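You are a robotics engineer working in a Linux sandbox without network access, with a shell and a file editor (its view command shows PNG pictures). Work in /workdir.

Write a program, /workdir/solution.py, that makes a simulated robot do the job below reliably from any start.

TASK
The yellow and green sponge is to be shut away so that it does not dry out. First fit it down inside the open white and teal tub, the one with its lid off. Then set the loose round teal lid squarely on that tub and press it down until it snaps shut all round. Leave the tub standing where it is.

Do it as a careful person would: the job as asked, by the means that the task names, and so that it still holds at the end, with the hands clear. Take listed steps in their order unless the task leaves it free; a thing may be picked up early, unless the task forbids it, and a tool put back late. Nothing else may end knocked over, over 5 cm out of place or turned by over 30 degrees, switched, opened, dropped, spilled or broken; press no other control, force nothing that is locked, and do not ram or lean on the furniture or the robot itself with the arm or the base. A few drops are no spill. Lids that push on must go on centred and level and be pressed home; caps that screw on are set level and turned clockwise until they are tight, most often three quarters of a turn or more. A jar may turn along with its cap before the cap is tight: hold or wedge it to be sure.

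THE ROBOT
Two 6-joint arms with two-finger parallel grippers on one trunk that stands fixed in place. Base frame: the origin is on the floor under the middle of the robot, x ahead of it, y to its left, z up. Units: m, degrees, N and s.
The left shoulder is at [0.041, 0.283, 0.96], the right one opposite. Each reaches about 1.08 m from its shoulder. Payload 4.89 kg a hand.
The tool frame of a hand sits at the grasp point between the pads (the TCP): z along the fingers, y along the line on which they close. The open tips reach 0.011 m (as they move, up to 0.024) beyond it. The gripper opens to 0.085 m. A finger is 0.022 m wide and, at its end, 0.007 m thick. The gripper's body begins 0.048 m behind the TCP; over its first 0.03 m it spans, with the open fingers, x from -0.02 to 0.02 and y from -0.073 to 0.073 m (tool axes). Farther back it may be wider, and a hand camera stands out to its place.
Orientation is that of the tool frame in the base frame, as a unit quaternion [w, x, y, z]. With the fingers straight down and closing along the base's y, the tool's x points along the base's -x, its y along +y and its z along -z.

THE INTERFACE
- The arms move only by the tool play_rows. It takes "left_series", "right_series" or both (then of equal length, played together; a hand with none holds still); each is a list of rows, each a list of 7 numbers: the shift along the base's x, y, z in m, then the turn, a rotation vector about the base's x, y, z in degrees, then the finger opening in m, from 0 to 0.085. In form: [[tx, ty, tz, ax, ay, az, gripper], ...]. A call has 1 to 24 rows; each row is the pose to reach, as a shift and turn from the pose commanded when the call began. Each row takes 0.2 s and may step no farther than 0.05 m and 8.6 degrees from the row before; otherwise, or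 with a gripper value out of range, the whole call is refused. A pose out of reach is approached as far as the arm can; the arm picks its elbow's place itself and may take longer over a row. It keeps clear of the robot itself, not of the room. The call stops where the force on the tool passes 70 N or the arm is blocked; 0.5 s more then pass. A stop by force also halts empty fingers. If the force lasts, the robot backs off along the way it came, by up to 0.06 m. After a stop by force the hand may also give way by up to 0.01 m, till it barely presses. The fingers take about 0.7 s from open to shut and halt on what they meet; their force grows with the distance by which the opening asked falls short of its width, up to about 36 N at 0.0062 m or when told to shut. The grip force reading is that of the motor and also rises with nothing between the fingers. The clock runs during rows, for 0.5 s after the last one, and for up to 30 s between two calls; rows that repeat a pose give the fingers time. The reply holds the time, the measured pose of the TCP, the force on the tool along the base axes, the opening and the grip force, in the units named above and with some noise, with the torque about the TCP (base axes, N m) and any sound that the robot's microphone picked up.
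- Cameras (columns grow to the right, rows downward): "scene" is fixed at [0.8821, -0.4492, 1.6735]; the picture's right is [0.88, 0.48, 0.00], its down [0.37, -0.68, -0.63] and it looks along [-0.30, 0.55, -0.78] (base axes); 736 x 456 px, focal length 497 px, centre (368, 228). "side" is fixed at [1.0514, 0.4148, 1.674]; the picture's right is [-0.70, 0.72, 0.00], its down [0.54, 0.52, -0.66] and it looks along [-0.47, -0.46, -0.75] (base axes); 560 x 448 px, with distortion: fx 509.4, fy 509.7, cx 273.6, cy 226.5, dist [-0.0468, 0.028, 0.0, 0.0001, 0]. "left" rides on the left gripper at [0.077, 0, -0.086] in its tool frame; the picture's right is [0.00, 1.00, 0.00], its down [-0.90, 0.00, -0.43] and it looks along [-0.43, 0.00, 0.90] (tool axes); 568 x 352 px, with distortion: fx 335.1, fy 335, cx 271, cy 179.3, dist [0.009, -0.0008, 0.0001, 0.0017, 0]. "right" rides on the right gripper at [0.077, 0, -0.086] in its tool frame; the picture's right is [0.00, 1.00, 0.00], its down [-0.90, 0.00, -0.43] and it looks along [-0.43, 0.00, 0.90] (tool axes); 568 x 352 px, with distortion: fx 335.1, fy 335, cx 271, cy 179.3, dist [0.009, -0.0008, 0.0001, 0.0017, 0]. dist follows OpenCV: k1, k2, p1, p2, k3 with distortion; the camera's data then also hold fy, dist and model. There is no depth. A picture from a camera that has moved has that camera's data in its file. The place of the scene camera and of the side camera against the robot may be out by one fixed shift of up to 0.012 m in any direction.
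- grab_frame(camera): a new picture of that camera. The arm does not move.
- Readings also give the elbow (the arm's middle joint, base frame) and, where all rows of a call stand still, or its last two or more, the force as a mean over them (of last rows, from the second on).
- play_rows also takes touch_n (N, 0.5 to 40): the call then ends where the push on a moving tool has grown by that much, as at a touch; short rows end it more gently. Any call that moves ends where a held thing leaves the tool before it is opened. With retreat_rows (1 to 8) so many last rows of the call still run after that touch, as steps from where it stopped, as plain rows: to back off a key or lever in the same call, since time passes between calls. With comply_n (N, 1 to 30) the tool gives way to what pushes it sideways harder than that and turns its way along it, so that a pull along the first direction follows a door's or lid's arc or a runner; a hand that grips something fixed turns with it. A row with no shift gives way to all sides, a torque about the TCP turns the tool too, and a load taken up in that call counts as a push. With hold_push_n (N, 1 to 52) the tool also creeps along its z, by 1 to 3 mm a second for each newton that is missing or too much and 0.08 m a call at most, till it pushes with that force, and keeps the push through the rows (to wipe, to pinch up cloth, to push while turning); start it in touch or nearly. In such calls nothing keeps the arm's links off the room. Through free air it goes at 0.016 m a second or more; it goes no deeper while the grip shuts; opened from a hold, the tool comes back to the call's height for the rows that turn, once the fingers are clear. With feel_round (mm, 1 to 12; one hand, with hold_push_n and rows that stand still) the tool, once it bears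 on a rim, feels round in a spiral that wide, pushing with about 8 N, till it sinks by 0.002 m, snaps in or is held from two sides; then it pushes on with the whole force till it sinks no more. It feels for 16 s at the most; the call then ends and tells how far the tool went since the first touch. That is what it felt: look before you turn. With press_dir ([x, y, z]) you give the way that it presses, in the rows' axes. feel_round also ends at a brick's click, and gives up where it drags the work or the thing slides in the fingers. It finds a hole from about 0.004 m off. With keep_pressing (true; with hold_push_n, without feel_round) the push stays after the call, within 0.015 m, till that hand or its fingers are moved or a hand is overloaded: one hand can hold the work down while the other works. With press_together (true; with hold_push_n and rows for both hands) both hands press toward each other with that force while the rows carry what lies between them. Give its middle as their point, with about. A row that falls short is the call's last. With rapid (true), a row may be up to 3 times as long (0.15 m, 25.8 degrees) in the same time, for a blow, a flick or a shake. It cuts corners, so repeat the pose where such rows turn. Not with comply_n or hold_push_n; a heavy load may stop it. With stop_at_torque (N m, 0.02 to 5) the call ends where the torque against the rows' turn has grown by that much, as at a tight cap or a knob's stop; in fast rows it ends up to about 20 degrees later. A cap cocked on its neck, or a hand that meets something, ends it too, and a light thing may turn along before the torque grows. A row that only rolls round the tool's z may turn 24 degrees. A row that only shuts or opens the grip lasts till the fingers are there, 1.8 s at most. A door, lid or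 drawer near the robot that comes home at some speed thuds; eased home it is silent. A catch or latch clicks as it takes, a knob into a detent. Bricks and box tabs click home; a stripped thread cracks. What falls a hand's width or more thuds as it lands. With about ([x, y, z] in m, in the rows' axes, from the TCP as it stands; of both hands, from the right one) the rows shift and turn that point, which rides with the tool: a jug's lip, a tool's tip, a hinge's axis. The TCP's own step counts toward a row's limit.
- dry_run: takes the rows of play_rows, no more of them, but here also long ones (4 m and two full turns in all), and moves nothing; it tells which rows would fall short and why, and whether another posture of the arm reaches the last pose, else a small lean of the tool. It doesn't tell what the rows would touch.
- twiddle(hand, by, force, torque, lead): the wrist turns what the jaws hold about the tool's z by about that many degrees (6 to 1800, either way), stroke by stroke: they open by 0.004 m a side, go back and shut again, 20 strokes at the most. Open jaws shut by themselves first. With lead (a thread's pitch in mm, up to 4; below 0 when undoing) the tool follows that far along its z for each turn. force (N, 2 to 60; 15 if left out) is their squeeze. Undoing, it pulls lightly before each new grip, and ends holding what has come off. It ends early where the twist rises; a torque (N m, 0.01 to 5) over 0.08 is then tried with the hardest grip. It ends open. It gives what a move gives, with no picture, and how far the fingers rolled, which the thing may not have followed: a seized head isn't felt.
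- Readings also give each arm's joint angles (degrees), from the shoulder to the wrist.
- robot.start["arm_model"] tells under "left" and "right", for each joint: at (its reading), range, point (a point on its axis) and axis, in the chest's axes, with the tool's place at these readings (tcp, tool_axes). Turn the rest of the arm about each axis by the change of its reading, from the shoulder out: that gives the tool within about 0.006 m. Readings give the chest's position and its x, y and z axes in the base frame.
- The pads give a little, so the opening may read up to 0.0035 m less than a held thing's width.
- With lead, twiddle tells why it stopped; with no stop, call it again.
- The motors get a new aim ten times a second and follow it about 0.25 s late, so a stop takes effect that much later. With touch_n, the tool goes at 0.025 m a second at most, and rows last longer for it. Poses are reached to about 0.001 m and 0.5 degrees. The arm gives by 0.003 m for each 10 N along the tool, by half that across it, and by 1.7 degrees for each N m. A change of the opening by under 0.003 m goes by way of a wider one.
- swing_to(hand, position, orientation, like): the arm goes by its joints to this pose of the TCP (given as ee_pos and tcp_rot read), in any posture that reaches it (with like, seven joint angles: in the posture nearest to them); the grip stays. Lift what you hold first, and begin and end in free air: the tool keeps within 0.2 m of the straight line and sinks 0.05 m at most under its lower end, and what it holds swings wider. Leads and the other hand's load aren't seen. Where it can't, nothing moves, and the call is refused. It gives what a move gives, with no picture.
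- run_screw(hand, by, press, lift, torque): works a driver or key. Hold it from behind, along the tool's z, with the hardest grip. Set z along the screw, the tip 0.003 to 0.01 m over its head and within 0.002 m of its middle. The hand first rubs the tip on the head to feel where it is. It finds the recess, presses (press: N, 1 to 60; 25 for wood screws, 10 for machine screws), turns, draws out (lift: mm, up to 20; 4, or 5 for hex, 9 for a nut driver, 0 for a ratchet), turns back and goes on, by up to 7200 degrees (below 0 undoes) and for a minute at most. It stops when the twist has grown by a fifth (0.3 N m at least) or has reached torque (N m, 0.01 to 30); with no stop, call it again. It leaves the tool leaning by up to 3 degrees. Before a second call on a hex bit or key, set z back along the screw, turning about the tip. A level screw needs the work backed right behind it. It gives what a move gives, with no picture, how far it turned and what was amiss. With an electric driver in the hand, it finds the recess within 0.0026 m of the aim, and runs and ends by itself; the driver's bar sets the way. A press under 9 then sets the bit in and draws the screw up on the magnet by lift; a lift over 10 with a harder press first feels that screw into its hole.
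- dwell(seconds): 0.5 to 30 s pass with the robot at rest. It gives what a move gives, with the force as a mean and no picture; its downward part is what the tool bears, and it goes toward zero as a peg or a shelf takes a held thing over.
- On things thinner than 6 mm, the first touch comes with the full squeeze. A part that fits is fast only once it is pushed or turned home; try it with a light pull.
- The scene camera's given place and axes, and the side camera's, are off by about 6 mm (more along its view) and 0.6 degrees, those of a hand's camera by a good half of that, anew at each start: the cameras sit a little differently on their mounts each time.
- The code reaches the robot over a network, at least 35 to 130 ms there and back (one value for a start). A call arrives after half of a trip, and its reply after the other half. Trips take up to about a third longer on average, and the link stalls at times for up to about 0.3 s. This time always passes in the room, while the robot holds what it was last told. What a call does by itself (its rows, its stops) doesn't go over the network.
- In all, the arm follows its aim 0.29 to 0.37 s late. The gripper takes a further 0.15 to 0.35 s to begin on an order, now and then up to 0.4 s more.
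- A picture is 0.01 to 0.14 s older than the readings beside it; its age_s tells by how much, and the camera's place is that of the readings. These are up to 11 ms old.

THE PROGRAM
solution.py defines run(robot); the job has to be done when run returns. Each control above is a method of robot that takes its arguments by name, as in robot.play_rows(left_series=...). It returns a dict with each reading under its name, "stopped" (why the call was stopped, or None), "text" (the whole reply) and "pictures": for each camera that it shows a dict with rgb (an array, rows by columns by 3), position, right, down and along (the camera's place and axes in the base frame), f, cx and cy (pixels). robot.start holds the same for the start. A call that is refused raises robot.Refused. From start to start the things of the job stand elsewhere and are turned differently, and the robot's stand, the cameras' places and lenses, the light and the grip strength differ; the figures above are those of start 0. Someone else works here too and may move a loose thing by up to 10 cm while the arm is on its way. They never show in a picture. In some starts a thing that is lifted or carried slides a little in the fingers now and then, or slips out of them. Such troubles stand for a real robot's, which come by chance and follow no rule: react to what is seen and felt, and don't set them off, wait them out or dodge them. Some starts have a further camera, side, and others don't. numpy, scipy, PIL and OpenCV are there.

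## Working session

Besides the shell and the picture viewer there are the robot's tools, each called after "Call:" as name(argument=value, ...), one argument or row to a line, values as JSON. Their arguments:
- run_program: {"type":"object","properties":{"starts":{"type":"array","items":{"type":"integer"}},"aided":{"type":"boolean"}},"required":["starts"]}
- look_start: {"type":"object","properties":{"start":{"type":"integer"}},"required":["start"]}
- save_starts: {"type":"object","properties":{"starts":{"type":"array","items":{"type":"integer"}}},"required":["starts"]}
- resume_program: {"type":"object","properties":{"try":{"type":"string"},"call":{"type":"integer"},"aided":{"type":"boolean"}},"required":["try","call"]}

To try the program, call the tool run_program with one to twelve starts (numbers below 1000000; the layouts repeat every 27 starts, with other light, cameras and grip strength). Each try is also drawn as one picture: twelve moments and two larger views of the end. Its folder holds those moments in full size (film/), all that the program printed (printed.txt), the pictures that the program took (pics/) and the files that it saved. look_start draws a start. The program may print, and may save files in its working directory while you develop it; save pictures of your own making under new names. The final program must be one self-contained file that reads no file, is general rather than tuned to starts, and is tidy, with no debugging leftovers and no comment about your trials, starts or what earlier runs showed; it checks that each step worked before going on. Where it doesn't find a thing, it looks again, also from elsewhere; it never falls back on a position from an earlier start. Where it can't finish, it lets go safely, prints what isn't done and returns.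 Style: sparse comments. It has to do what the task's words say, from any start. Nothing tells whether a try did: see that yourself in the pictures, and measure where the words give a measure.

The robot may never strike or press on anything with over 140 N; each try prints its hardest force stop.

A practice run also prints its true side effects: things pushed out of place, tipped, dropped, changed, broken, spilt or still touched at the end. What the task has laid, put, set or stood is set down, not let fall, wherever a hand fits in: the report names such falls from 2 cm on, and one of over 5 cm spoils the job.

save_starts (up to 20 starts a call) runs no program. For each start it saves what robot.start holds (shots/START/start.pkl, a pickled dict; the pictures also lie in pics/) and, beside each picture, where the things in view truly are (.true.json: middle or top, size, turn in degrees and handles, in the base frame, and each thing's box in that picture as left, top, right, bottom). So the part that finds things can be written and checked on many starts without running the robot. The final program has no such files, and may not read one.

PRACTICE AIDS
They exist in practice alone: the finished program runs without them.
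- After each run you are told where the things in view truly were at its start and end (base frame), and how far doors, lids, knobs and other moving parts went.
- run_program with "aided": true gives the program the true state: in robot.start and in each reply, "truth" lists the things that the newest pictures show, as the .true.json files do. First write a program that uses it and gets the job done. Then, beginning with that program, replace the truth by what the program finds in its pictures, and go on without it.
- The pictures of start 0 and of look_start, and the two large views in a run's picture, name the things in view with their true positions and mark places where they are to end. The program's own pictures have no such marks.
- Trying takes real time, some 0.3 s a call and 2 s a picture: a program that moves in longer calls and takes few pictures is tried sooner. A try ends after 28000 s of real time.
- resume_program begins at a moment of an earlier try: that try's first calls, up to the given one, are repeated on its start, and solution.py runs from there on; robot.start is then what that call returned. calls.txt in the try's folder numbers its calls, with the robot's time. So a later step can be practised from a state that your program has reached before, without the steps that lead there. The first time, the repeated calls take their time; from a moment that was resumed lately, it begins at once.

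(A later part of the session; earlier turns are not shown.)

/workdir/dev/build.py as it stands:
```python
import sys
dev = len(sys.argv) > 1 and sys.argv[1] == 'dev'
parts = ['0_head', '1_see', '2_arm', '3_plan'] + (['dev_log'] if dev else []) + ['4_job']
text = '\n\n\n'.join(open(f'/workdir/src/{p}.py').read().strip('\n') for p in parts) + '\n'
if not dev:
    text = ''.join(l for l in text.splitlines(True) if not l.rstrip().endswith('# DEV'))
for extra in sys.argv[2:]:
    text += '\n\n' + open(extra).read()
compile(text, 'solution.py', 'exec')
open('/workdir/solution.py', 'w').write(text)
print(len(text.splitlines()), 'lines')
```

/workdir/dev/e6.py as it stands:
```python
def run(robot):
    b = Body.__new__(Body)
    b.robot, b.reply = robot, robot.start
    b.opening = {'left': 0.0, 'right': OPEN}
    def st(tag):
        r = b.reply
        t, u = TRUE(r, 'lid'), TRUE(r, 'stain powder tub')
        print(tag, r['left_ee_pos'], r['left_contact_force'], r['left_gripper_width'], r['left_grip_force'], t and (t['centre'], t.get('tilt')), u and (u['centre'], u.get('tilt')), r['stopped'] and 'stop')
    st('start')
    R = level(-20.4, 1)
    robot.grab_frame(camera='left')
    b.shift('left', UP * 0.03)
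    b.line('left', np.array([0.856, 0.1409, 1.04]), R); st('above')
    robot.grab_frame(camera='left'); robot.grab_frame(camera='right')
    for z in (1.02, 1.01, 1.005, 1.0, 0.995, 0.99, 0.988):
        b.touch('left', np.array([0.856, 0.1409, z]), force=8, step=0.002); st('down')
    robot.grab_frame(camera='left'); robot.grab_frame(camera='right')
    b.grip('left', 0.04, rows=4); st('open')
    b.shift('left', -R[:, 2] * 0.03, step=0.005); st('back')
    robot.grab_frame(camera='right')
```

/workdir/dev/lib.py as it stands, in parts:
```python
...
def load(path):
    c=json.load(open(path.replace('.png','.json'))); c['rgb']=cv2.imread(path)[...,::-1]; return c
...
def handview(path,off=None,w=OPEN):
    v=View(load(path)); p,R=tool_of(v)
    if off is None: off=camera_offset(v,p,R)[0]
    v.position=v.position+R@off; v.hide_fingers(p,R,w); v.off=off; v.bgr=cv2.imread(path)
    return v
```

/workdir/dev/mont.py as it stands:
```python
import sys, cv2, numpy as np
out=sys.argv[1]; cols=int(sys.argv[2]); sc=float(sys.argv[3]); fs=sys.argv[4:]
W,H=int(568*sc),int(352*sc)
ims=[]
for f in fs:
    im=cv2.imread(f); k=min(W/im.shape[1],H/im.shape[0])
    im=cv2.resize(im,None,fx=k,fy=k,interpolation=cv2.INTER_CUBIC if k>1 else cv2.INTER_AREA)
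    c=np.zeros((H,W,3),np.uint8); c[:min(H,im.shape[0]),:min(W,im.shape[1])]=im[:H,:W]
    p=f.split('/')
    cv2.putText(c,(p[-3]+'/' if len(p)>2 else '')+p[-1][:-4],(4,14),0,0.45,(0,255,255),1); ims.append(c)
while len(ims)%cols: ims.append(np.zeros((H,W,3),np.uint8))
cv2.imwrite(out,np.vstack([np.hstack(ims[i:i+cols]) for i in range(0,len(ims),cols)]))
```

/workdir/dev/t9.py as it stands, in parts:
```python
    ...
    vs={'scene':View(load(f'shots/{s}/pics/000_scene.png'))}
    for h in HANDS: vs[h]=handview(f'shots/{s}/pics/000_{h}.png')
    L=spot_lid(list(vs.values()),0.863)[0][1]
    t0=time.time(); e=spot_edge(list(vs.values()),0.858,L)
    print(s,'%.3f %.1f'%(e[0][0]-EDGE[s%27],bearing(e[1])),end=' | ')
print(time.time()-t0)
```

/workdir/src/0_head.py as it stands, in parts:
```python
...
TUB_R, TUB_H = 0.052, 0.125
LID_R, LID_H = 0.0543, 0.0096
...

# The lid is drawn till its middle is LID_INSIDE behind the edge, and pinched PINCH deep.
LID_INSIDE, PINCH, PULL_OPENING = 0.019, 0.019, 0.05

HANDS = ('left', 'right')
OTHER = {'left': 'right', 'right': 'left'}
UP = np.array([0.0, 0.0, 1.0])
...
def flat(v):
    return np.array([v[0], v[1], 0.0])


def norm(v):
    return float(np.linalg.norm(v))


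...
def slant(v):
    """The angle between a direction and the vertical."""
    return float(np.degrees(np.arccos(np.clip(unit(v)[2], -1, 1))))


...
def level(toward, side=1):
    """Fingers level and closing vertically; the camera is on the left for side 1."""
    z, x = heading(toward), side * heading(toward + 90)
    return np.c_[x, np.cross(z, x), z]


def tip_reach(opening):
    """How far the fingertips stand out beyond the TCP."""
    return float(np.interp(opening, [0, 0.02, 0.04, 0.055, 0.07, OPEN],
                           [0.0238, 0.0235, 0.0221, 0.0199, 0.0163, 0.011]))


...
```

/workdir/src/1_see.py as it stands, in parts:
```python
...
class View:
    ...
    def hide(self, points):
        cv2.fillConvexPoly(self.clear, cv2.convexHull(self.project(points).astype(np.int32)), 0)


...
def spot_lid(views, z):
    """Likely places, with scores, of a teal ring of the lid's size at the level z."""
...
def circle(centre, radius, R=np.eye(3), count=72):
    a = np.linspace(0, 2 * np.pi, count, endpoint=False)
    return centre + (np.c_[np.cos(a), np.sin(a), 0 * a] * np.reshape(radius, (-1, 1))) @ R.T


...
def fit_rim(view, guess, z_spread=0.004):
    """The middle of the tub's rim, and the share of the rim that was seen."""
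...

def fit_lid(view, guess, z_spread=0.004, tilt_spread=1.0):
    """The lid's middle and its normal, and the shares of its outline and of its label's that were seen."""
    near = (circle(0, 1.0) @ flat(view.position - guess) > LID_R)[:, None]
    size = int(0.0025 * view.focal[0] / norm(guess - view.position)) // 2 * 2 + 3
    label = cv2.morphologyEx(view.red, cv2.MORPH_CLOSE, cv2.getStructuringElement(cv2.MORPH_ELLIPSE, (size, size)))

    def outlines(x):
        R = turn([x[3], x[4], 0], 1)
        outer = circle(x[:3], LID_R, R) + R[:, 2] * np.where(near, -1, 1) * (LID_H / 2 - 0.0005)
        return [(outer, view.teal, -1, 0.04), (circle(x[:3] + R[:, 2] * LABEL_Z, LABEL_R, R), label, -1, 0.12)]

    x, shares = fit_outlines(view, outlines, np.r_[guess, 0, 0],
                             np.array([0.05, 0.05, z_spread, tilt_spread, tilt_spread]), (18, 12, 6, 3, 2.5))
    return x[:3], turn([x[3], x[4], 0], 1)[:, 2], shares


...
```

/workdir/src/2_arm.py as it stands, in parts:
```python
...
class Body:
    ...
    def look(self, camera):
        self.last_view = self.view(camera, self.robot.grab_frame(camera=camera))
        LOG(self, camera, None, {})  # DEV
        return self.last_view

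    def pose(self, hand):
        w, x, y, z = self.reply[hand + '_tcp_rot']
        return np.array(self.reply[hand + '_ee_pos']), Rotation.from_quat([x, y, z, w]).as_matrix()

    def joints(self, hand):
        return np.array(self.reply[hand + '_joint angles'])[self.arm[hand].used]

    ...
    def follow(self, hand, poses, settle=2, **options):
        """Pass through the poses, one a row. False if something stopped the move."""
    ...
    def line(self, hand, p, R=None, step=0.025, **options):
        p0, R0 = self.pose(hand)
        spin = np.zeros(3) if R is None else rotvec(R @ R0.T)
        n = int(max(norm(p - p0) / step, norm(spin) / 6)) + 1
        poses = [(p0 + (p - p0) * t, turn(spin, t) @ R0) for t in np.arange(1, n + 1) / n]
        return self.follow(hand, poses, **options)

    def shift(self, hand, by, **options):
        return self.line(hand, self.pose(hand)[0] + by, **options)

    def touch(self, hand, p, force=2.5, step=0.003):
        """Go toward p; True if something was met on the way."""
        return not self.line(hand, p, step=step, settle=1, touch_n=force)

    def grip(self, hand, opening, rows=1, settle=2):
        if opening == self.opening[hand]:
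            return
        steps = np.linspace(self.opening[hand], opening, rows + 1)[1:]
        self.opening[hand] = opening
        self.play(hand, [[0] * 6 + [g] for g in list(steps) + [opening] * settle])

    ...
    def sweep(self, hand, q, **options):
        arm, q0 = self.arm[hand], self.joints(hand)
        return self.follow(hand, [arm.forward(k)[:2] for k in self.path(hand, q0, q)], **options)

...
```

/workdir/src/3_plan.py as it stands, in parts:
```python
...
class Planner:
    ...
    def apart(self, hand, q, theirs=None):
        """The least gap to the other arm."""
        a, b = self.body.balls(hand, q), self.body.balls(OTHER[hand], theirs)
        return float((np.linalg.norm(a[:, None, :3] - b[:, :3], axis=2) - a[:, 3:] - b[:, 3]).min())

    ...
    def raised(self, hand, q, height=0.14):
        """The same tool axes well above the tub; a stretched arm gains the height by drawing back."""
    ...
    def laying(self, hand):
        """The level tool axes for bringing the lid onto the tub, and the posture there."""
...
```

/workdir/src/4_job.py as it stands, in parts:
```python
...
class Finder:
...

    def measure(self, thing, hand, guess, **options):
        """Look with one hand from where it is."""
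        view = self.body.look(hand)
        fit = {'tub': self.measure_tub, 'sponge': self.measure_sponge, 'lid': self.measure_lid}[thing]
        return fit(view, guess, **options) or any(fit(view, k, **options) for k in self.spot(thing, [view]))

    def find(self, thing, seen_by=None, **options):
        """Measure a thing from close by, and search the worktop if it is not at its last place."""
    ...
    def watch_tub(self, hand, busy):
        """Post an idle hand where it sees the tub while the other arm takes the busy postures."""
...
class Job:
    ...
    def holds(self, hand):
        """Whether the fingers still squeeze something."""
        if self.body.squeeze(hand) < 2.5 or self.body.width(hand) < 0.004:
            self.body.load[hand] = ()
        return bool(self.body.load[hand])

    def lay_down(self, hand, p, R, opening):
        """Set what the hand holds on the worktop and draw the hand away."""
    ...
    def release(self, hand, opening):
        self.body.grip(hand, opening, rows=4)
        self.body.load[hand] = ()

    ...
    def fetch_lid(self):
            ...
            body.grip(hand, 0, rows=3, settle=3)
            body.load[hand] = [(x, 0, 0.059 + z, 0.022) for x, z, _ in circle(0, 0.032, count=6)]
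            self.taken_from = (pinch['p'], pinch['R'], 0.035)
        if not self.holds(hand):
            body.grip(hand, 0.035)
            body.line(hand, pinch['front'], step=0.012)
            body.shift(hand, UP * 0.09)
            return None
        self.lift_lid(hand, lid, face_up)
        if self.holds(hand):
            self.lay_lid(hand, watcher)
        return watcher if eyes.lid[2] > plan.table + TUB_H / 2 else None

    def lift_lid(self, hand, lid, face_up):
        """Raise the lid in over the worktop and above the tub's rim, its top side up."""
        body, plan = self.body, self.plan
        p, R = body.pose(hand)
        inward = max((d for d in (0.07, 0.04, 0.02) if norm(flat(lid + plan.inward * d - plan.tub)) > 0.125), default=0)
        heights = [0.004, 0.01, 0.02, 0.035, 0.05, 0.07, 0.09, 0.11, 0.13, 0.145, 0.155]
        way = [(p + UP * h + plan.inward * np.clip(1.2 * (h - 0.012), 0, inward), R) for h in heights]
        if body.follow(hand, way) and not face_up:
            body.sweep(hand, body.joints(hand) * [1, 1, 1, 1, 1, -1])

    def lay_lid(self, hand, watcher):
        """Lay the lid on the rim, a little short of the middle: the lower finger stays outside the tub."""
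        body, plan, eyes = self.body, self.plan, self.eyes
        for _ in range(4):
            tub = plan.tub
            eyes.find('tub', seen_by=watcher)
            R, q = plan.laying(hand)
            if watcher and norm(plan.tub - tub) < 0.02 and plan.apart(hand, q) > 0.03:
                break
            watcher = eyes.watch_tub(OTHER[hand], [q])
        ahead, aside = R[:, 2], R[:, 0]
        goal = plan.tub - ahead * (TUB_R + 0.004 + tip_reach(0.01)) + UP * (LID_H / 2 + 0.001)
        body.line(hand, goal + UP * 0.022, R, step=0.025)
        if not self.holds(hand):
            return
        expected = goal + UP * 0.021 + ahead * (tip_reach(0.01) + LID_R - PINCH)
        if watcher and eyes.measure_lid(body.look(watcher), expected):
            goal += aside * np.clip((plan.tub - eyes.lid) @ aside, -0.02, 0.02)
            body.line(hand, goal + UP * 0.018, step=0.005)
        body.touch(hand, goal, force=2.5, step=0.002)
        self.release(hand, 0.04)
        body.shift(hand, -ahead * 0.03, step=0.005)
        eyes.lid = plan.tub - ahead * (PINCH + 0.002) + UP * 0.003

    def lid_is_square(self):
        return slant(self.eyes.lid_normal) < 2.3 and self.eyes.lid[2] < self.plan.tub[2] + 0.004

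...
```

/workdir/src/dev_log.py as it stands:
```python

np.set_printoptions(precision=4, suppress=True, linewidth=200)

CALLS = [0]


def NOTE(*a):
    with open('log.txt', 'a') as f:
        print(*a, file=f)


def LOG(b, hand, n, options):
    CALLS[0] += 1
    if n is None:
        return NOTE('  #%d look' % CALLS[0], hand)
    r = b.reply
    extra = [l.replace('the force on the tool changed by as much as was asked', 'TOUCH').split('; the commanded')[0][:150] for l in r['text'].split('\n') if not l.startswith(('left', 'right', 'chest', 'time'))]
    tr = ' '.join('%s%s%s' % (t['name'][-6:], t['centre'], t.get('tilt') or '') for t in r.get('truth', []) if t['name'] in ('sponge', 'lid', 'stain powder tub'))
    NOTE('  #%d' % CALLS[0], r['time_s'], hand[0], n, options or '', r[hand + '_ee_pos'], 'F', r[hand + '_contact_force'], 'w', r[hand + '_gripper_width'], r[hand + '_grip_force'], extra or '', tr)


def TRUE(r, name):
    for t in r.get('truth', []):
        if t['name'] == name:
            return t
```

Call:
resume_program(
  try="011_start2",
  call=72,
  aided=true,
)

```text
start 2: the program ran to its end; ended at 178 s after 17 calls; force stops 0; side effects: none; picture: runs/013_start2/film.png
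truly, at the start (base frame, m): sponge middle [0.963, -0.112, 0.874]; stain powder tub middle [0.928, 0.112, 0.921], turned -8.0 degrees
truly, at the end (base frame, m): sponge middle [0.944, 0.121, 0.909]; stain powder tub middle [0.933, 0.113, 0.921], turned -8.0 degrees; lid middle [0.91, 0.121, 0.986], turned -108.0 degrees; brown wax tin's lid middle [1.07, 0.12, 0.878], turned -90.0 degrees; brown wax tin middle [1.07, 0.12, 0.869], turned -90.0 degrees; polishing brush middle [1.13, 0.212, 0.877], turned 8.0 degrees; left brown Gresparo loafer middle [1.18, -0.005, 0.9], turned 0.0 degrees; blue cloth middle [1.122, 0.388, 0.859], its own corners [[0.993, 0.507, 0.86], [1.001, 0.268, 0.859], [1.242, 0.274, 0.859], [1.235, 0.513, 0.859]], 100% lying open
truly, parts that move: right cupboard door turns from 0 (shut) to 95 (open) degrees: 0 at the start, 0 to 0 on the way, 0 at the end
start [0.7501, 0.215, 1.0156] [0.3, 0.2, 0.0] 0.0092 44.4 ([0.808, 0.216, 1.013], 3) ([0.933, 0.113, 0.921], 0) None
above [0.8556, 0.1422, 1.041] [-0.6, 0.0, -0.6] 0.0092 44.8 ([0.91, 0.123, 1.039], 3) ([0.933, 0.113, 0.921], 0) None
down [0.8556, 0.1406, 1.0205] [-0.4, 0.1, -0.4] 0.0092 44.7 ([0.91, 0.121, 1.018], 3) ([0.933, 0.113, 0.921], 0) None
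down [0.8566, 0.1399, 1.0093] [-0.3, -0.2, 0.4] 0.0092 44.3 ([0.911, 0.12, 1.007], 3) ([0.933, 0.113, 0.921], 0) None
down [0.8548, 0.1414, 1.0051] [0.3, 0.2, -0.1] 0.0092 45.2 ([0.91, 0.122, 1.003], 3) ([0.933, 0.113, 0.921], 0) None
down [0.8562, 0.1413, 0.9996] [0.0, -0.7, 0.6] 0.0092 44.8 ([0.911, 0.122, 0.997], 3) ([0.933, 0.113, 0.921], 0) None
down [0.8553, 0.1406, 0.9952] [0.2, 0.2, 0.6] 0.0092 44.5 ([0.91, 0.121, 0.993], 3) ([0.933, 0.113, 0.921], 0) None
down [0.8563, 0.1409, 0.9908] [0.3, -0.6, 1.3] 0.0092 45.0 ([0.911, 0.121, 0.989], 2) ([0.933, 0.113, 0.921], 0) None
down [0.8563, 0.1409, 0.9893] [-0.7, -0.3, 3.6] 0.0092 44.2 ([0.911, 0.121, 0.988], 1) ([0.933, 0.113, 0.921], 0) None
open [0.8561, 0.1408, 0.989] [0.4, 0.7, -0.8] 0.0397 0.0 ([0.91, 0.121, 0.986], 9) ([0.933, 0.113, 0.921], 0) None
back [0.8292, 0.1513, 0.9872] [0.4, 0.0, 0.0] 0.0397 0.1 ([0.91, 0.121, 0.986], 9) ([0.933, 0.113, 0.921], 0) None
```

```bash
cd /workdir && python3 - <<'E'
p='/workdir/dev/e6.py'
s=open(p).read()
s=s.replace("    robot.grab_frame(camera='left')\n    b.shift('left', UP * 0.03)\n","    b.shift('left', UP * 0.1 + [0.04, 0, 0], step=0.015); b.shift('left', UP * 0.08 + [0.03, 0, 0], step=0.015); st('lifted')\n    robot.grab_frame(camera='left'); robot.grab_frame(camera='right')\n")
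open(p,'w').write(s)
E
python3 dev/build.py dev dev/e6.py
```

```text
1383 lines
```

Call:
resume_program(
  try="010_start2",
  call=61,
  aided=true,
)

```text
start 2: the program ran to its end; ended at 166 s after 19 calls; force stops 0; side effects: none; picture: runs/014_start2/film.png
truly, at the start (base frame, m): sponge middle [0.963, -0.112, 0.874]; stain powder tub middle [0.928, 0.112, 0.921], turned -8.0 degrees
truly, at the end (base frame, m): sponge middle [0.944, 0.121, 0.909]; stain powder tub middle [0.933, 0.113, 0.921], turned -8.0 degrees; lid middle [0.911, 0.122, 0.986], turned -108.0 degrees; brown wax tin's lid middle [1.07, 0.12, 0.878], turned -90.0 degrees; brown wax tin middle [1.07, 0.12, 0.869], turned -90.0 degrees; polishing brush middle [1.13, 0.212, 0.877], turned 8.0 degrees; left brown Gresparo loafer middle [1.18, -0.005, 0.9], turned 0.0 degrees; blue cloth middle [1.122, 0.388, 0.859], its own corners [[0.993, 0.507, 0.86], [1.001, 0.268, 0.859], [1.242, 0.274, 0.859], [1.235, 0.513, 0.859]], 100% lying open
truly, parts that move: right cupboard door turns from 0 (shut) to 95 (open) degrees: 0 at the start, 0 to 0 on the way, 0 at the end
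start [0.6899, 0.2141, 0.8635] [0.2, 0.3, 2.7] 0.0092 44.4 ([0.748, 0.215, 0.863], 0) ([0.933, 0.113, 0.921], 0) None
lifted [0.7602, 0.2149, 1.0429] [-0.9, -0.2, 0.1] 0.0092 44.4 ([0.818, 0.216, 1.041], 2) ([0.933, 0.113, 0.921], 0) None
above [0.8538, 0.1418, 1.0412] [-0.4, 0.6, -0.1] 0.0092 44.6 ([0.908, 0.122, 1.039], 2) ([0.933, 0.113, 0.921], 0) None
down [0.8574, 0.1395, 1.0191] [0.4, 0.8, 0.1] 0.0092 44.7 ([0.912, 0.12, 1.017], 2) ([0.933, 0.113, 0.921], 0) None
down [0.8555, 0.1414, 1.0107] [0.2, -0.1, -0.1] 0.0092 44.6 ([0.91, 0.122, 1.009], 2) ([0.933, 0.113, 0.921], 0) None
down [0.8562, 0.1406, 1.005] [0.0, -0.7, 0.6] 0.0092 44.8 ([0.911, 0.121, 1.003], 2) ([0.933, 0.113, 0.921], 0) None
down [0.8563, 0.1407, 1.0] [0.2, 0.2, 0.6] 0.0092 44.5 ([0.911, 0.121, 0.998], 2) ([0.933, 0.113, 0.921], 0) None
down [0.8555, 0.1414, 0.9947] [-0.3, -0.3, 0.4] 0.0092 44.6 ([0.911, 0.122, 0.993], 2) ([0.933, 0.113, 0.921], 0) None
down [0.8565, 0.1405, 0.9903] [-0.2, 0.3, 1.6] 0.0092 44.9 ([0.911, 0.121, 0.989], 2) ([0.933, 0.113, 0.921], 0) None
down [0.8564, 0.1406, 0.9888] [-0.4, 0.6, 4.5] 0.0092 45.0 ([0.911, 0.121, 0.988], 1) ([0.933, 0.113, 0.921], 0) None
open [0.8564, 0.1407, 0.9882] [-0.1, 0.8, 0.1] 0.0395 0.2 ([0.911, 0.122, 0.986], 8) ([0.933, 0.113, 0.921], 0) None
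back [0.828, 0.1508, 0.9868] [-0.7, 0.2, -0.2] 0.0395 0.0 ([0.911, 0.122, 0.986], 8) ([0.933, 0.113, 0.921], 0) None
```

```bash
cd /workdir && python3 - <<'E'
p='/workdir/dev/e6.py'
s=open(p).read()
s=s.replace("st('lifted')\n","""st('lifted')
    for g in (0.006, 0.0092, 0.0098, 0.0104, 0.011):
        b.grip('left', g); st('loose')
        b.grip('left', 0); st('tight')
        t = TRUE(b.reply, 'lid')
        if t['tilt'] > 10:
            break
""")
open(p,'w').write(s)
E
python3 dev/build.py dev dev/e6.py
```

```text
1389 lines
```

Call:
resume_program(
  try="010_start2",
  call=61,
  aided=true,
)

```text
start 2: the program ran to its end; ended at 170 s after 21 calls; force stops 0; side effects: none; picture: runs/015_start2/film.png
truly, at the start (base frame, m): sponge middle [0.963, -0.112, 0.874]; stain powder tub middle [0.928, 0.112, 0.921], turned -8.0 degrees
truly, at the end (base frame, m): sponge middle [0.944, 0.121, 0.909]; stain powder tub middle [0.933, 0.113, 0.921], turned -8.0 degrees; lid middle [0.906, 0.123, 0.985], turned -108.0 degrees; brown wax tin's lid middle [1.07, 0.12, 0.878], turned -90.0 degrees; brown wax tin middle [1.07, 0.12, 0.869], turned -90.0 degrees; polishing brush middle [1.13, 0.212, 0.877], turned 8.0 degrees; left brown Gresparo loafer middle [1.18, -0.005, 0.9], turned 0.0 degrees; blue cloth middle [1.122, 0.388, 0.859], its own corners [[0.993, 0.507, 0.86], [1.001, 0.268, 0.859], [1.242, 0.274, 0.859], [1.235, 0.513, 0.859]], 100% lying open
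truly, parts that move: right cupboard door turns from 0 (shut) to 95 (open) degrees: 0 at the start, 0 to 0 on the way, 0 at the end
start [0.6899, 0.2141, 0.8635] [0.2, 0.3, 2.7] 0.0092 44.4 ([0.748, 0.215, 0.863], 0) ([0.933, 0.113, 0.921], 0) None
lifted [0.7601, 0.2151, 1.0427] [-0.2, 0.2, 0.4] 0.0095 44.9 ([0.815, 0.216, 1.028], 16) ([0.933, 0.113, 0.921], 0) None
loose [0.76, 0.2151, 1.0426] [-0.2, 1.1, 0.3] 0.0095 16.6 ([0.815, 0.216, 1.029], 16) ([0.933, 0.113, 0.921], 0) None
tight [0.7601, 0.2151, 1.0426] [-0.1, 0.0, -0.2] 0.0095 45.4 ([0.815, 0.216, 1.029], 16) ([0.933, 0.113, 0.921], 0) None
above [0.8542, 0.1406, 1.0406] [0.4, -0.1, 0.5] 0.0093 45.0 ([0.904, 0.123, 1.033], 8) ([0.933, 0.113, 0.921], 0) None
down [0.8576, 0.1406, 1.0203] [-0.4, 0.0, -0.8] 0.0093 44.5 ([0.907, 0.123, 1.013], 8) ([0.933, 0.113, 0.921], 0) None
down [0.8556, 0.1405, 1.0101] [-0.1, 0.2, 0.1] 0.0093 44.6 ([0.905, 0.123, 1.003], 8) ([0.933, 0.113, 0.921], 0) None
down [0.8562, 0.1411, 1.0049] [-0.6, -0.3, -0.4] 0.0093 44.4 ([0.906, 0.124, 0.998], 8) ([0.933, 0.113, 0.921], 0) None
down [0.8563, 0.1412, 0.9993] [0.3, -0.5, 0.6] 0.0093 44.6 ([0.906, 0.123, 0.992], 8) ([0.933, 0.113, 0.921], 0) None
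down [0.8557, 0.1407, 0.9953] [0.1, 0.6, 1.4] 0.0093 44.7 ([0.906, 0.123, 0.99], 5) ([0.933, 0.113, 0.921], 0) None
down [0.8559, 0.1409, 0.991] [-0.3, -1.2, 2.9] 0.0093 44.7 ([0.906, 0.123, 0.989], 2) ([0.933, 0.113, 0.921], 0) None
down [0.8558, 0.141, 0.989] [0.3, -0.5, 5.2] 0.0093 45.2 ([0.906, 0.123, 0.988], 1) ([0.933, 0.113, 0.921], 0) None
open [0.8557, 0.141, 0.9886] [0.1, 0.1, 0.2] 0.0395 0.0 ([0.906, 0.123, 0.985], 9) ([0.933, 0.113, 0.921], 0) None
back [0.8285, 0.1519, 0.9868] [-0.7, 0.3, -0.2] 0.0395 0.1 ([0.906, 0.123, 0.985], 9) ([0.933, 0.113, 0.921], 0) None
```

```bash
cd /workdir && cat dev/lib.py && ls runs/015_start2/pics runs/014_start2/pics && python3 dev/mont.py pics/m1.png 3 0.9 $(ls runs/015_start2/pics/*_left.png runs/015_start2/pics/*_right.png | grep -v 000_ | tail -6)
```

```text
import pickle, json, time, glob, os, sys
for f in ('0_head','1_see','2_arm','3_plan','dev_log'): exec(open(f'/workdir/src/{f}.py').read())
np.set_printoptions(precision=4,suppress=True,linewidth=170)
def load(path):
    c=json.load(open(path.replace('.png','.json'))); c['rgb']=cv2.imread(path)[...,::-1]; return c
def tool_of(v):
    M=np.array([[0,1,0],[-0.9029,0,-0.4299],[-0.4299,0,0.9029]])
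    R=v.axes.T@M
    return v.position-R@CAMERA_AT,R
def handview(path,off=None,w=OPEN):
    v=View(load(path)); p,R=tool_of(v)
    if off is None: off=camera_offset(v,p,R)[0]
    v.position=v.position+R@off; v.hide_fingers(p,R,w); v.off=off; v.bgr=cv2.imread(path)
    return v
runs/014_start2/pics:
085_left.json
085_left.png
086_right.json
086_right.png
088_left.json
088_left.png
089_right.json
089_right.png
098_left.json
098_left.png
099_right.json
099_right.png
103_right.json
103_right.png

runs/015_start2/pics:
087_left.json
087_left.png
088_right.json
088_right.png
090_left.json
090_left.png
091_right.json
091_right.png
101_left.json
101_left.png
102_right.json
102_right.png
105_right.json
105_right.png
```

View /workdir/pics/m1.png

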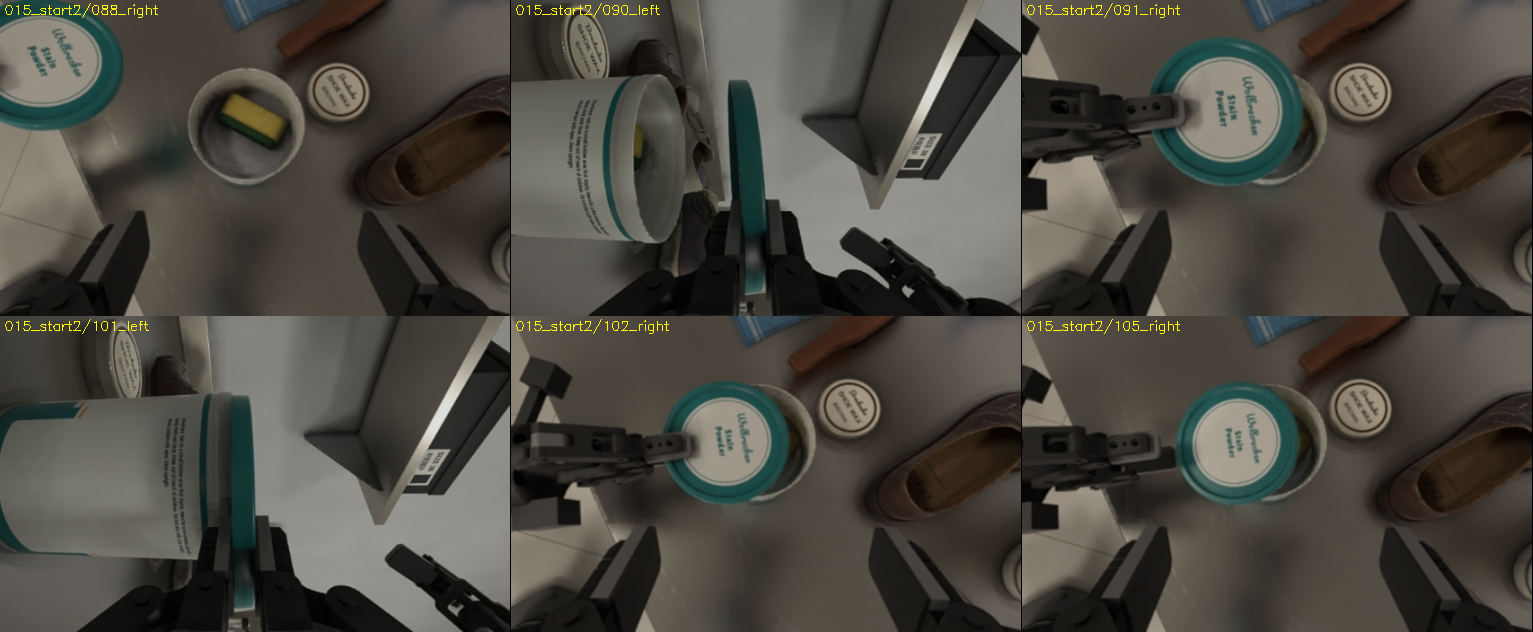

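```bash
cd /workdir && python3 - <<'E'
p='/workdir/src/1_see.py'
s=open(p).read()
s=s.replace("def fit_lid(view, guess, z_spread=0.004, tilt_spread=1.0):","def fit_lid(view, guess, z_spread, tilt_spread, lean=(0, 0)):")
s=s.replace("np.r_[guess, 0, 0],\n","np.r_[guess, lean],\n")
open(p,'w').write(s)
E
cat > dev/t10.py <<'E'
exec(open('/workdir/dev/lib.py').read())
cases=[('runs/010_start2/pics/084_right.png',(0.856,0.1409,1.0089),(0.91,0.123,0.994),(0.989,0.051)),
('runs/015_start2/pics/091_right.png',(0.8542,0.1406,1.0406),(0.904,0.123,1.033),(0.933,0.113)),
('runs/014_start2/pics/089_right.png',(0.8538,0.1418,1.0412),(0.908,0.122,1.039),(0.933,0.113)),
('runs/012_start2/pics/'+sorted(f for f in os.listdir('runs/012_start2/pics') if f.endswith('right.png'))[0],(0.8531,0.1427,1.0416),(0.908,0.123,1.04),(0.933,0.113))]
R=level(-20.4,1)
for f,p,truth,tub in cases:
    v=handview(f); p=np.array(p)
    for side in (0,0.015):
        t=time.time(); fits=[]
        for droop in (2,12,22,-10):
            z=p[2]-0.05*np.sin(np.radians(droop))
            g=spot_lid([v],z)[0][1]
            c,n,sh=fit_lid(v,g,0.005,8,(R[:2,0]*droop))
            fits.append((sh.sum(),droop,c-truth,round(slant(n),1),sh))
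        for k in fits: print('  ',k)
        print(f,time.time()-t)
        break
    best=max(fits,key=lambda k:k[0]); c=best[2]+truth
    v.hide(np.vstack([circle(c+UP*d,LID_R+0.003) for d in (-0.008,0.008)]))
    print('rim',fit_rim(v,np.r_[0.932,0.1127,0.982],0.001),tub)
E
python3 dev/t10.py
```

```text
   (np.float64(0.9166666666666666), 2, array([-0.0001, -0.0038,  0.0101]), 6.7, array([0.3472, 0.5694]))
   (np.float64(1.7777777777777777), 12, array([-0.0011, -0.002 ,  0.0024]), 15.1, array([0.8056, 0.9722]))
   (np.float64(1.7916666666666665), 22, array([-0.0009, -0.0012, -0.0007]), 16.4, array([0.8472, 0.9444]))
   (np.float64(0.5277777777777778), -10, array([-0.0094, -0.0085,  0.0224]), 11.7, array([0.2222, 0.3056]))
runs/010_start2/pics/084_right.png 0.3806271553039551
rim (array([0.9381, 0.1183, 0.982 ]), 0.2361111111111111) (0.989, 0.051)
   (np.float64(1.7222222222222223), 2, array([-0.0011, -0.0019,  0.0022]), 6.9, array([0.8194, 0.9028]))
   (np.float64(1.8055555555555554), 12, array([-0.0008, -0.0012, -0.0003]), 8.3, array([0.8889, 0.9167]))
   (np.float64(1.0972222222222223), 22, array([ 0.0026,  0.0007, -0.0072]), 16.8, array([0.5   , 0.5972]))
   (np.float64(0.5972222222222222), -10, array([-0.0067, -0.0069,  0.015 ]), 8.4, array([0.2361, 0.3611]))
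runs/015_start2/pics/091_right.png 0.3409600257873535
rim (array([0.932 , 0.1128, 0.982 ]), 0.375) (0.933, 0.113)
   (np.float64(1.7638888888888888), 2, array([-0.0003, -0.0011,  0.0009]), 2.0, array([0.8056, 0.9583]))
   (np.float64(1.5833333333333335), 12, array([ 0.0012,  0.0002, -0.0033]), 5.9, array([0.9028, 0.6806]))
   (np.float64(0.7777777777777777), 22, array([ 0.0069,  0.0049, -0.0145]), 17.4, array([0.2361, 0.5417]))
   (np.float64(1.6527777777777777), -10, array([-0.0007, -0.0018,  0.0039]), 2.5, array([0.6944, 0.9583]))
runs/014_start2/pics/089_right.png 0.3269209861755371
rim (array([0.9319, 0.1128, 0.982 ]), 0.3194444444444444) (0.933, 0.113)
   (np.float64(1.8472222222222223), 2, array([-0.0008, -0.0011,  0.0004]), 1.8, array([0.875 , 0.9722]))
   (np.float64(1.6388888888888888), 12, array([ 0.0005,  0.0002, -0.0037]), 5.8, array([0.8889, 0.75  ]))
   (np.float64(0.8055555555555556), 22, array([ 0.0063,  0.0047, -0.0147]), 17.4, array([0.2361, 0.5694]))
   (np.float64(1.5), -10, array([-0.0014, -0.0018,  0.0035]), 2.7, array([0.5833, 0.9167]))
runs/012_start2/pics/088_right.png 0.32658982276916504
rim (array([0.9319, 0.1129, 0.982 ]), 0.3194444444444444) (0.933, 0.113)
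```

```bash
cd /workdir && python3 - <<'E'
p='/workdir/src/4_job.py'
s=open(p).read()
a=s.index("        self.lift_lid(hand, lid, face_up)\n")
b=s.index("    def lid_is_square")
s=s[:a]+'''        self.lift_lid(hand, lid, face_up)
        return self.lay_lid(hand, watcher)

    def lift_lid(self, hand, lid, face_up):
        """Raise the lid in over the worktop and above the tub's rim, its top side up."""
        body, plan = self.body, self.plan
        p, R = body.pose(hand)
        inward = max((d for d in (0.07, 0.04, 0.02) if norm(flat(lid + plan.inward * d - plan.tub)) > 0.125), default=0)
        heights = np.r_[0.004, 0.01, np.linspace(0.02, TUB_H + CARRY, 9)]
        way = [(p + UP * h + plan.inward * np.clip(1.2 * (h - 0.012), 0, inward), R) for h in heights]
        if body.follow(hand, way) and not face_up:
            body.sweep(hand, body.joints(hand) * [1, 1, 1, 1, 1, -1])

    def lay_lid(self, hand, watcher):
        """Lay the lid on the rim, a little short of the middle: the lower finger stays outside the tub."""
        body, plan, eyes = self.body, self.plan, self.eyes
        waiting = body.pose(hand)
        for attempt in range(5):
            if not self.holds(hand):
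                return None
            tub = plan.tub
            eyes.find('tub', seen_by=watcher)
            moved = norm(plan.tub - tub)
            R, q = plan.laying(hand)
            if not watcher or moved > 0.02 or plan.apart(hand, q) < 0.03:
                watcher = eyes.watch_tub(OTHER[hand], [q, plan.raised(hand, q, CARRY)])
            ahead, aside = R[:, 2], R[:, 0]
            goal = plan.tub - ahead * (TUB_R + 0.004 + tip_reach(0.01)) + UP * (LID_H / 2 + 0.0005)
            body.line(hand, goal + UP * CARRY, R)
            if not self.holds(hand):
                return None
            view = body.look(watcher or body.fixed_cameras[0])
            lid = eyes.held_lid(view, hand)
            if lid is not None and (eyes.tub_unmoved(view) or (attempt and moved < 0.003)):
                goal += aside * ((plan.tub - lid) @ aside)
                body.line(hand, goal + UP * 0.035, step=0.008, settle=1)
                # A lid that hangs askew in the fingers is levelled by the rim.
                body.touch(hand, goal, force=4.5, step=0.0025)
                if body.pose(hand)[0][2] < goal[2] + 0.004 or not self.holds(hand):
                    self.release(hand, 0.04)
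                    body.shift(hand, -ahead * 0.03, step=0.005)
                    eyes.lid = plan.tub + flat(lid - plan.tub) @ ahead * ahead + UP * 0.003
                    return watcher
                body.line(hand, goal + UP * CARRY, step=0.01)
            body.line(hand, *waiting)
        self.lay_down(hand, *self.taken_from)
        return None

'''+s[b:]
s=s.replace('''    def measure(self, thing, hand, guess, **options):''','''    def held_lid(self, view, hand):
        """The middle of the lid in the fingers, or None. The lid is then masked in the view."""
        p, R = self.body.pose(hand)
        across = np.cross(UP, R[:, 2])[:2]
        fits = [fit_lid(view, spot_lid([view], p[2] - 0.05 * np.sin(np.radians(droop)))[0][1], 0.005, 8, across * droop)
                for droop in (2, 12, 22, -10)]
        centre, normal, shares = max(fits, key=lambda f: f[2].sum())
        NOTE('  held lid', R.T @ (centre - p), slant(normal), shares)  # DEV
        view.hide(np.vstack([circle(centre + UP * h, LID_R + 0.003) for h in (-0.008, 0.008)]))
        return centre if shares.sum() > 0.9 and norm(flat(centre - p - R[:, 2] * 0.058)) < 0.03 else None

    def tub_unmoved(self, view):
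        rim, share = fit_rim(view, self.plan.tub, 0.001)
        NOTE('  unmoved', rim - self.plan.tub, share)  # DEV
        return share > 0.15 and norm(rim - self.plan.tub) < 0.003

    def measure(self, thing, hand, guess, **options):''')
open(p,'w').write(s)
p='/workdir/src/0_head.py'
s=open(p).read()
s=s.replace('''and pinched PINCH deep.
LID_INSIDE, PINCH, PULL_OPENING = 0.019, 0.019, 0.05''','''pinched PINCH deep and carried CARRY above the rim.
LID_INSIDE, PINCH, CARRY, PULL_OPENING = 0.019, 0.019, 0.05, 0.05''')
open(p,'w').write(s)
p='/workdir/src/dev_log.py'
s=open(p).read()
s=s.replace("    NOTE('  #%d' % CALLS","""    for h in HANDS:
        if getattr(b, 'load', {}).get(h):
            t = TRUE(r, 'sponge' if len(b.load[h]) == 2 else 'lid')
            if t:
                p, R = b.pose(h)
                tr += ' INHAND %s' % np.round(R.T @ (np.array(t['centre']) - p) * 1000).astype(int)
    NOTE('  #%d' % CALLS""")
open(p,'w').write(s)
E
cat > dev/show.sh <<'E'
#!/bin/bash
# key lines of the given runs
for d in "$@"; do echo "== $d"; grep -v "^  #" $d/log.txt | cut -c1-170; grep "stopped" $d/log.txt | grep -v TOUCH | cut -c1-330; cat $d/printed.txt; done
E
python3 dev/build.py dev
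```

```text
1392 lines
```

Call:
run_program(
  starts=[7,8,9,10,11,12,13,14,15,16,17,18],
  aided=true,
)

```text
start 7: the program ran to its end; ended at 253 s after 110 calls; force stops 0; side effects: none; picture: runs/016_start7/film.png
truly, at the start (base frame, m): sponge middle [0.909, -0.138, 0.874]; stain powder tub middle [0.776, 0.083, 0.921], turned -43.0 degrees
truly, at the end (base frame, m): sponge middle [0.784, 0.077, 0.909]; stain powder tub middle [0.785, 0.079, 0.921], turned -43.0 degrees; lid middle [0.785, 0.079, 0.982], turned -115.0 degrees
truly, parts that move: top drawer slides from 0 (shut) to 440 (open) mm: 0 at the start, 0 to 0 on the way, 0 at the end; right cupboard door turns from 0 (shut) to 95 (open) degrees: 0 at the start, 0 to 0 on the way, 0 at the end
The sponge is in the tub and the lid has snapped shut.

start 8: the program ran to its end; ended at 237 s after 102 calls; force stops 0; side effects: none; picture: runs/016_start8/film.png
truly, at the start (base frame, m): sponge middle [0.743, -0.255, 0.874]; stain powder tub middle [0.895, -0.036, 0.921], turned 144.0 degrees
truly, at the end (base frame, m): sponge middle [0.898, -0.04, 0.909]; stain powder tub middle [0.903, -0.038, 0.921], turned 145.0 degrees
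truly, parts that move: top drawer slides from 0 (shut) to 440 (open) mm: 0 at the start, 0 to 0 on the way, 0 at the end; second drawer slides from 0 (shut) to 440 (open) mm: 0 at the start, 0 to 0 on the way, 0 at the end; right cupboard door turns from 0 (shut) to 95 (open) degrees: 0 at the start, 0 to 0 on the way, 0 at the end
The sponge is in the tub and the lid has snapped shut.

start 9: the program ran to its end; ended at 210 s after 86 calls; force stops 0; side effects: none; picture: runs/016_start9/film.png
truly, at the start (base frame, m): sponge middle [0.825, -0.27, 0.874]; stain powder tub middle [0.895, 0.02, 0.921], turned -117.0 degrees
truly, at the end (base frame, m): sponge middle [0.9, 0.019, 0.909]; stain powder tub middle [0.903, 0.014, 0.921], turned -119.0 degrees
truly, parts that move: top drawer slides from 0 (shut) to 440 (open) mm: 0 at the start, 0 to 0 on the way, 0 at the end; right cupboard door turns from 0 (shut) to 95 (open) degrees: 0 at the start, 0 to 0 on the way, 0 at the end
Not done: the lid is not snapped shut (the left arm found no free way).

start 10: the program ran to its end; ended at 227 s after 86 calls; force stops 0; side effects: powder tub1 tipped; powder tub1 was pushed out of place; picture: runs/016_start10/film.png
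truly, at the start (base frame, m): sponge middle [0.866, -0.474, 0.874]; stain powder tub middle [0.945, -0.091, 0.921], turned 27.0 degrees
truly, at the end (base frame, m): sponge middle [0.905, -0.42, 0.89]; stain powder tub middle [0.923, -0.427, 0.907], turned -126.0 degrees
truly, parts that move: top drawer slides from 0 (shut) to 440 (open) mm: 0 at the start, 0 to 0 on the way, 0 at the end; second drawer slides from 0 (shut) to 440 (open) mm: 0 at the start, 0 to 0 on the way, 0 at the end
Not done: the sponge is not in the tub and the lid is not on (the tub was not found).

start 11: the program ran to its end; ended at 283 s after 116 calls; force stops 0; side effects: none; picture: runs/016_start11/film.png
truly, at the start (base frame, m): sponge middle [0.913, -0.165, 0.874]; stain powder tub middle [0.841, 0.048, 0.921], turned 100.0 degrees
truly, at the end (base frame, m): sponge middle [0.849, 0.048, 0.909]; stain powder tub middle [0.854, 0.05, 0.921], turned 100.0 degrees
truly, parts that move: top drawer slides from 0 (shut) to 440 (open) mm: 0 at the start, 0 to 0 on the way, 0 at the end; right cupboard door turns from 0 (shut) to 95 (open) degrees: 0 at the start, 0 to 0 on the way, 0 at the end
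The sponge is in the tub and the lid has snapped shut.

start 12: the program ran to its end; ended at 271 s after 108 calls; force stops 0; side effects: none; picture: runs/016_start12/film.png
truly, at the start (base frame, m): sponge middle [0.712, -0.135, 0.874]; stain powder tub middle [0.703, 0.108, 0.921], turned -77.0 degrees; lid middle [0.77, 0.25, 0.863], turned -90.0 degrees
truly, at the end (base frame, m): sponge middle [0.703, 0.113, 0.909]; stain powder tub middle [0.709, 0.113, 0.921], turned -78.0 degrees; lid middle [0.709, 0.113, 0.982], turned -120.0 degrees
truly, parts that move: top drawer slides from 0 (shut) to 440 (open) mm: 0 at the start, 0 to 0 on the way, 0 at the end; second drawer slides from 0 (shut) to 440 (open) mm: 0 at the start, 0 to 0 on the way, 0 at the end; right cupboard door turns from 0 (shut) to 95 (open) degrees: 0 at the start, 0 to 0 on the way, 0 at the end
The sponge is in the tub and the lid has snapped shut.

start 13: the program ran to its end; ended at 231 s after 98 calls; force stops 0; side effects: none; picture: runs/016_start13/film.png
truly, at the start (base frame, m): sponge middle [0.727, -0.149, 0.874]; stain powder tub middle [0.723, 0.055, 0.921], turned 30.0 degrees
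truly, at the end (base frame, m): sponge middle [0.734, 0.062, 0.909]; stain powder tub middle [0.729, 0.055, 0.921], turned 28.0 degrees; lid middle [0.729, 0.055, 0.982], turned -124.0 degrees
truly, parts that move: top drawer slides from 0 (shut) to 440 (open) mm: 0 at the start, 0 to 0 on the way, 0 at the end; right cupboard door turns from 0 (shut) to 95 (open) degrees: 0 at the start, 0 to 0 on the way, 0 at the end
The sponge is in the tub and the lid has snapped shut.

start 14: the program ran to its end; ended at 292 s after 132 calls; force stops 0; side effects: none; picture: runs/016_start14/film.png
truly, at the start (base frame, m): sponge middle [0.847, -0.164, 0.874]; stain powder tub middle [0.808, 0.068, 0.921], turned 46.0 degrees
truly, at the end (base frame, m): sponge middle [0.816, 0.065, 0.909]; stain powder tub middle [0.818, 0.066, 0.921], turned 45.0 degrees; lid middle [0.751, 0.148, 0.914], turned 88.0 degrees
truly, parts that move: top drawer slides from 0 (shut) to 440 (open) mm: 0 at the start, 0 to 0 on the way, 0 at the end; right cupboard door turns from 0 (shut) to 95 (open) degrees: 0 at the start, 0 to 0 on the way, 0 at the end
Not done: the lid is not snapped shut (the lid was not found).

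start 15: the program ran to its end; ended at 235 s after 101 calls; force stops 0; side effects: none; picture: runs/016_start15/film.png
truly, at the start (base frame, m): sponge middle [0.697, -0.12, 0.874]; stain powder tub middle [0.778, 0.031, 0.921], turned 76.0 degrees
truly, at the end (base frame, m): sponge middle [0.774, 0.026, 0.909]; stain powder tub middle [0.784, 0.03, 0.921], turned 74.0 degrees
truly, parts that move: top drawer slides from 0 (shut) to 440 (open) mm: 0 at the start, 0 to 0 on the way, 0 at the end; second drawer slides from 0 (shut) to 440 (open) mm: 0 at the start, 0 to 0 on the way, 0 at the end; right cupboard door turns from 0 (shut) to 95 (open) degrees: 0 at the start, 0 to 0 on the way, 0 at the end
The sponge is in the tub and the lid has snapped shut.

start 16: the program ran to its end; ended at 247 s after 103 calls; force stops 0; side effects: none; picture: runs/016_start16/film.png
truly, at the start (base frame, m): sponge middle [0.839, -0.155, 0.874]; stain powder tub middle [0.847, 0.066, 0.921], turned 68.0 degrees
truly, at the end (base frame, m): sponge middle [0.843, 0.056, 0.909]; stain powder tub middle [0.849, 0.054, 0.921], turned 67.0 degrees
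truly, parts that move: top drawer slides from 0 (shut) to 440 (open) mm: 0 at the start, 0 to 0 on the way, 0 at the end; right cupboard door turns from 0 (shut) to 95 (open) degrees: 0 at the start, 0 to 0 on the way, 0 at the end
The sponge is in the tub and the lid has snapped shut.

start 17: the program ran to its end; ended at 220 s after 99 calls; force stops 0; side effects: none; picture: runs/016_start17/film.png
truly, at the start (base frame, m): sponge middle [0.803, -0.368, 0.874]; stain powder tub middle [0.768, -0.17, 0.921], turned -141.0 degrees
truly, at the end (base frame, m): sponge middle [0.769, -0.176, 0.909]; stain powder tub middle [0.774, -0.173, 0.921], turned -143.0 degrees; lid middle [0.774, -0.173, 0.982], turned -132.0 degrees
truly, parts that move: top drawer slides from 0 (shut) to 440 (open) mm: 0 at the start, 0 to 0 on the way, 0 at the end; second drawer slides from 0 (shut) to 440 (open) mm: 0 at the start, 0 to 0 on the way, 0 at the end; right cupboard door turns from 0 (shut) to 95 (open) degrees: 0 at the start, 0 to 0 on the way, 0 at the end
The sponge is in the tub and the lid has snapped shut.

start 18: the program ran to its end; ended at 268 s after 111 calls; force stops 0; side effects: none; picture: runs/016_start18/film.png
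truly, at the start (base frame, m): sponge middle [0.706, -0.201, 0.874]; stain powder tub middle [0.83, 0.093, 0.921], turned 129.0 degrees
truly, at the end (base frame, m): sponge middle [0.834, 0.085, 0.909]; stain powder tub middle [0.839, 0.089, 0.921], turned 129.0 degrees
truly, parts that move: top drawer slides from 0 (shut) to 440 (open) mm: 0 at the start, 0 to 0 on the way, 0 at the end; right cupboard door turns from 0 (shut) to 95 (open) degrees: 0 at the start, 0 to 0 on the way, 0 at the end
The sponge is in the tub and the lid has snapped shut.
```

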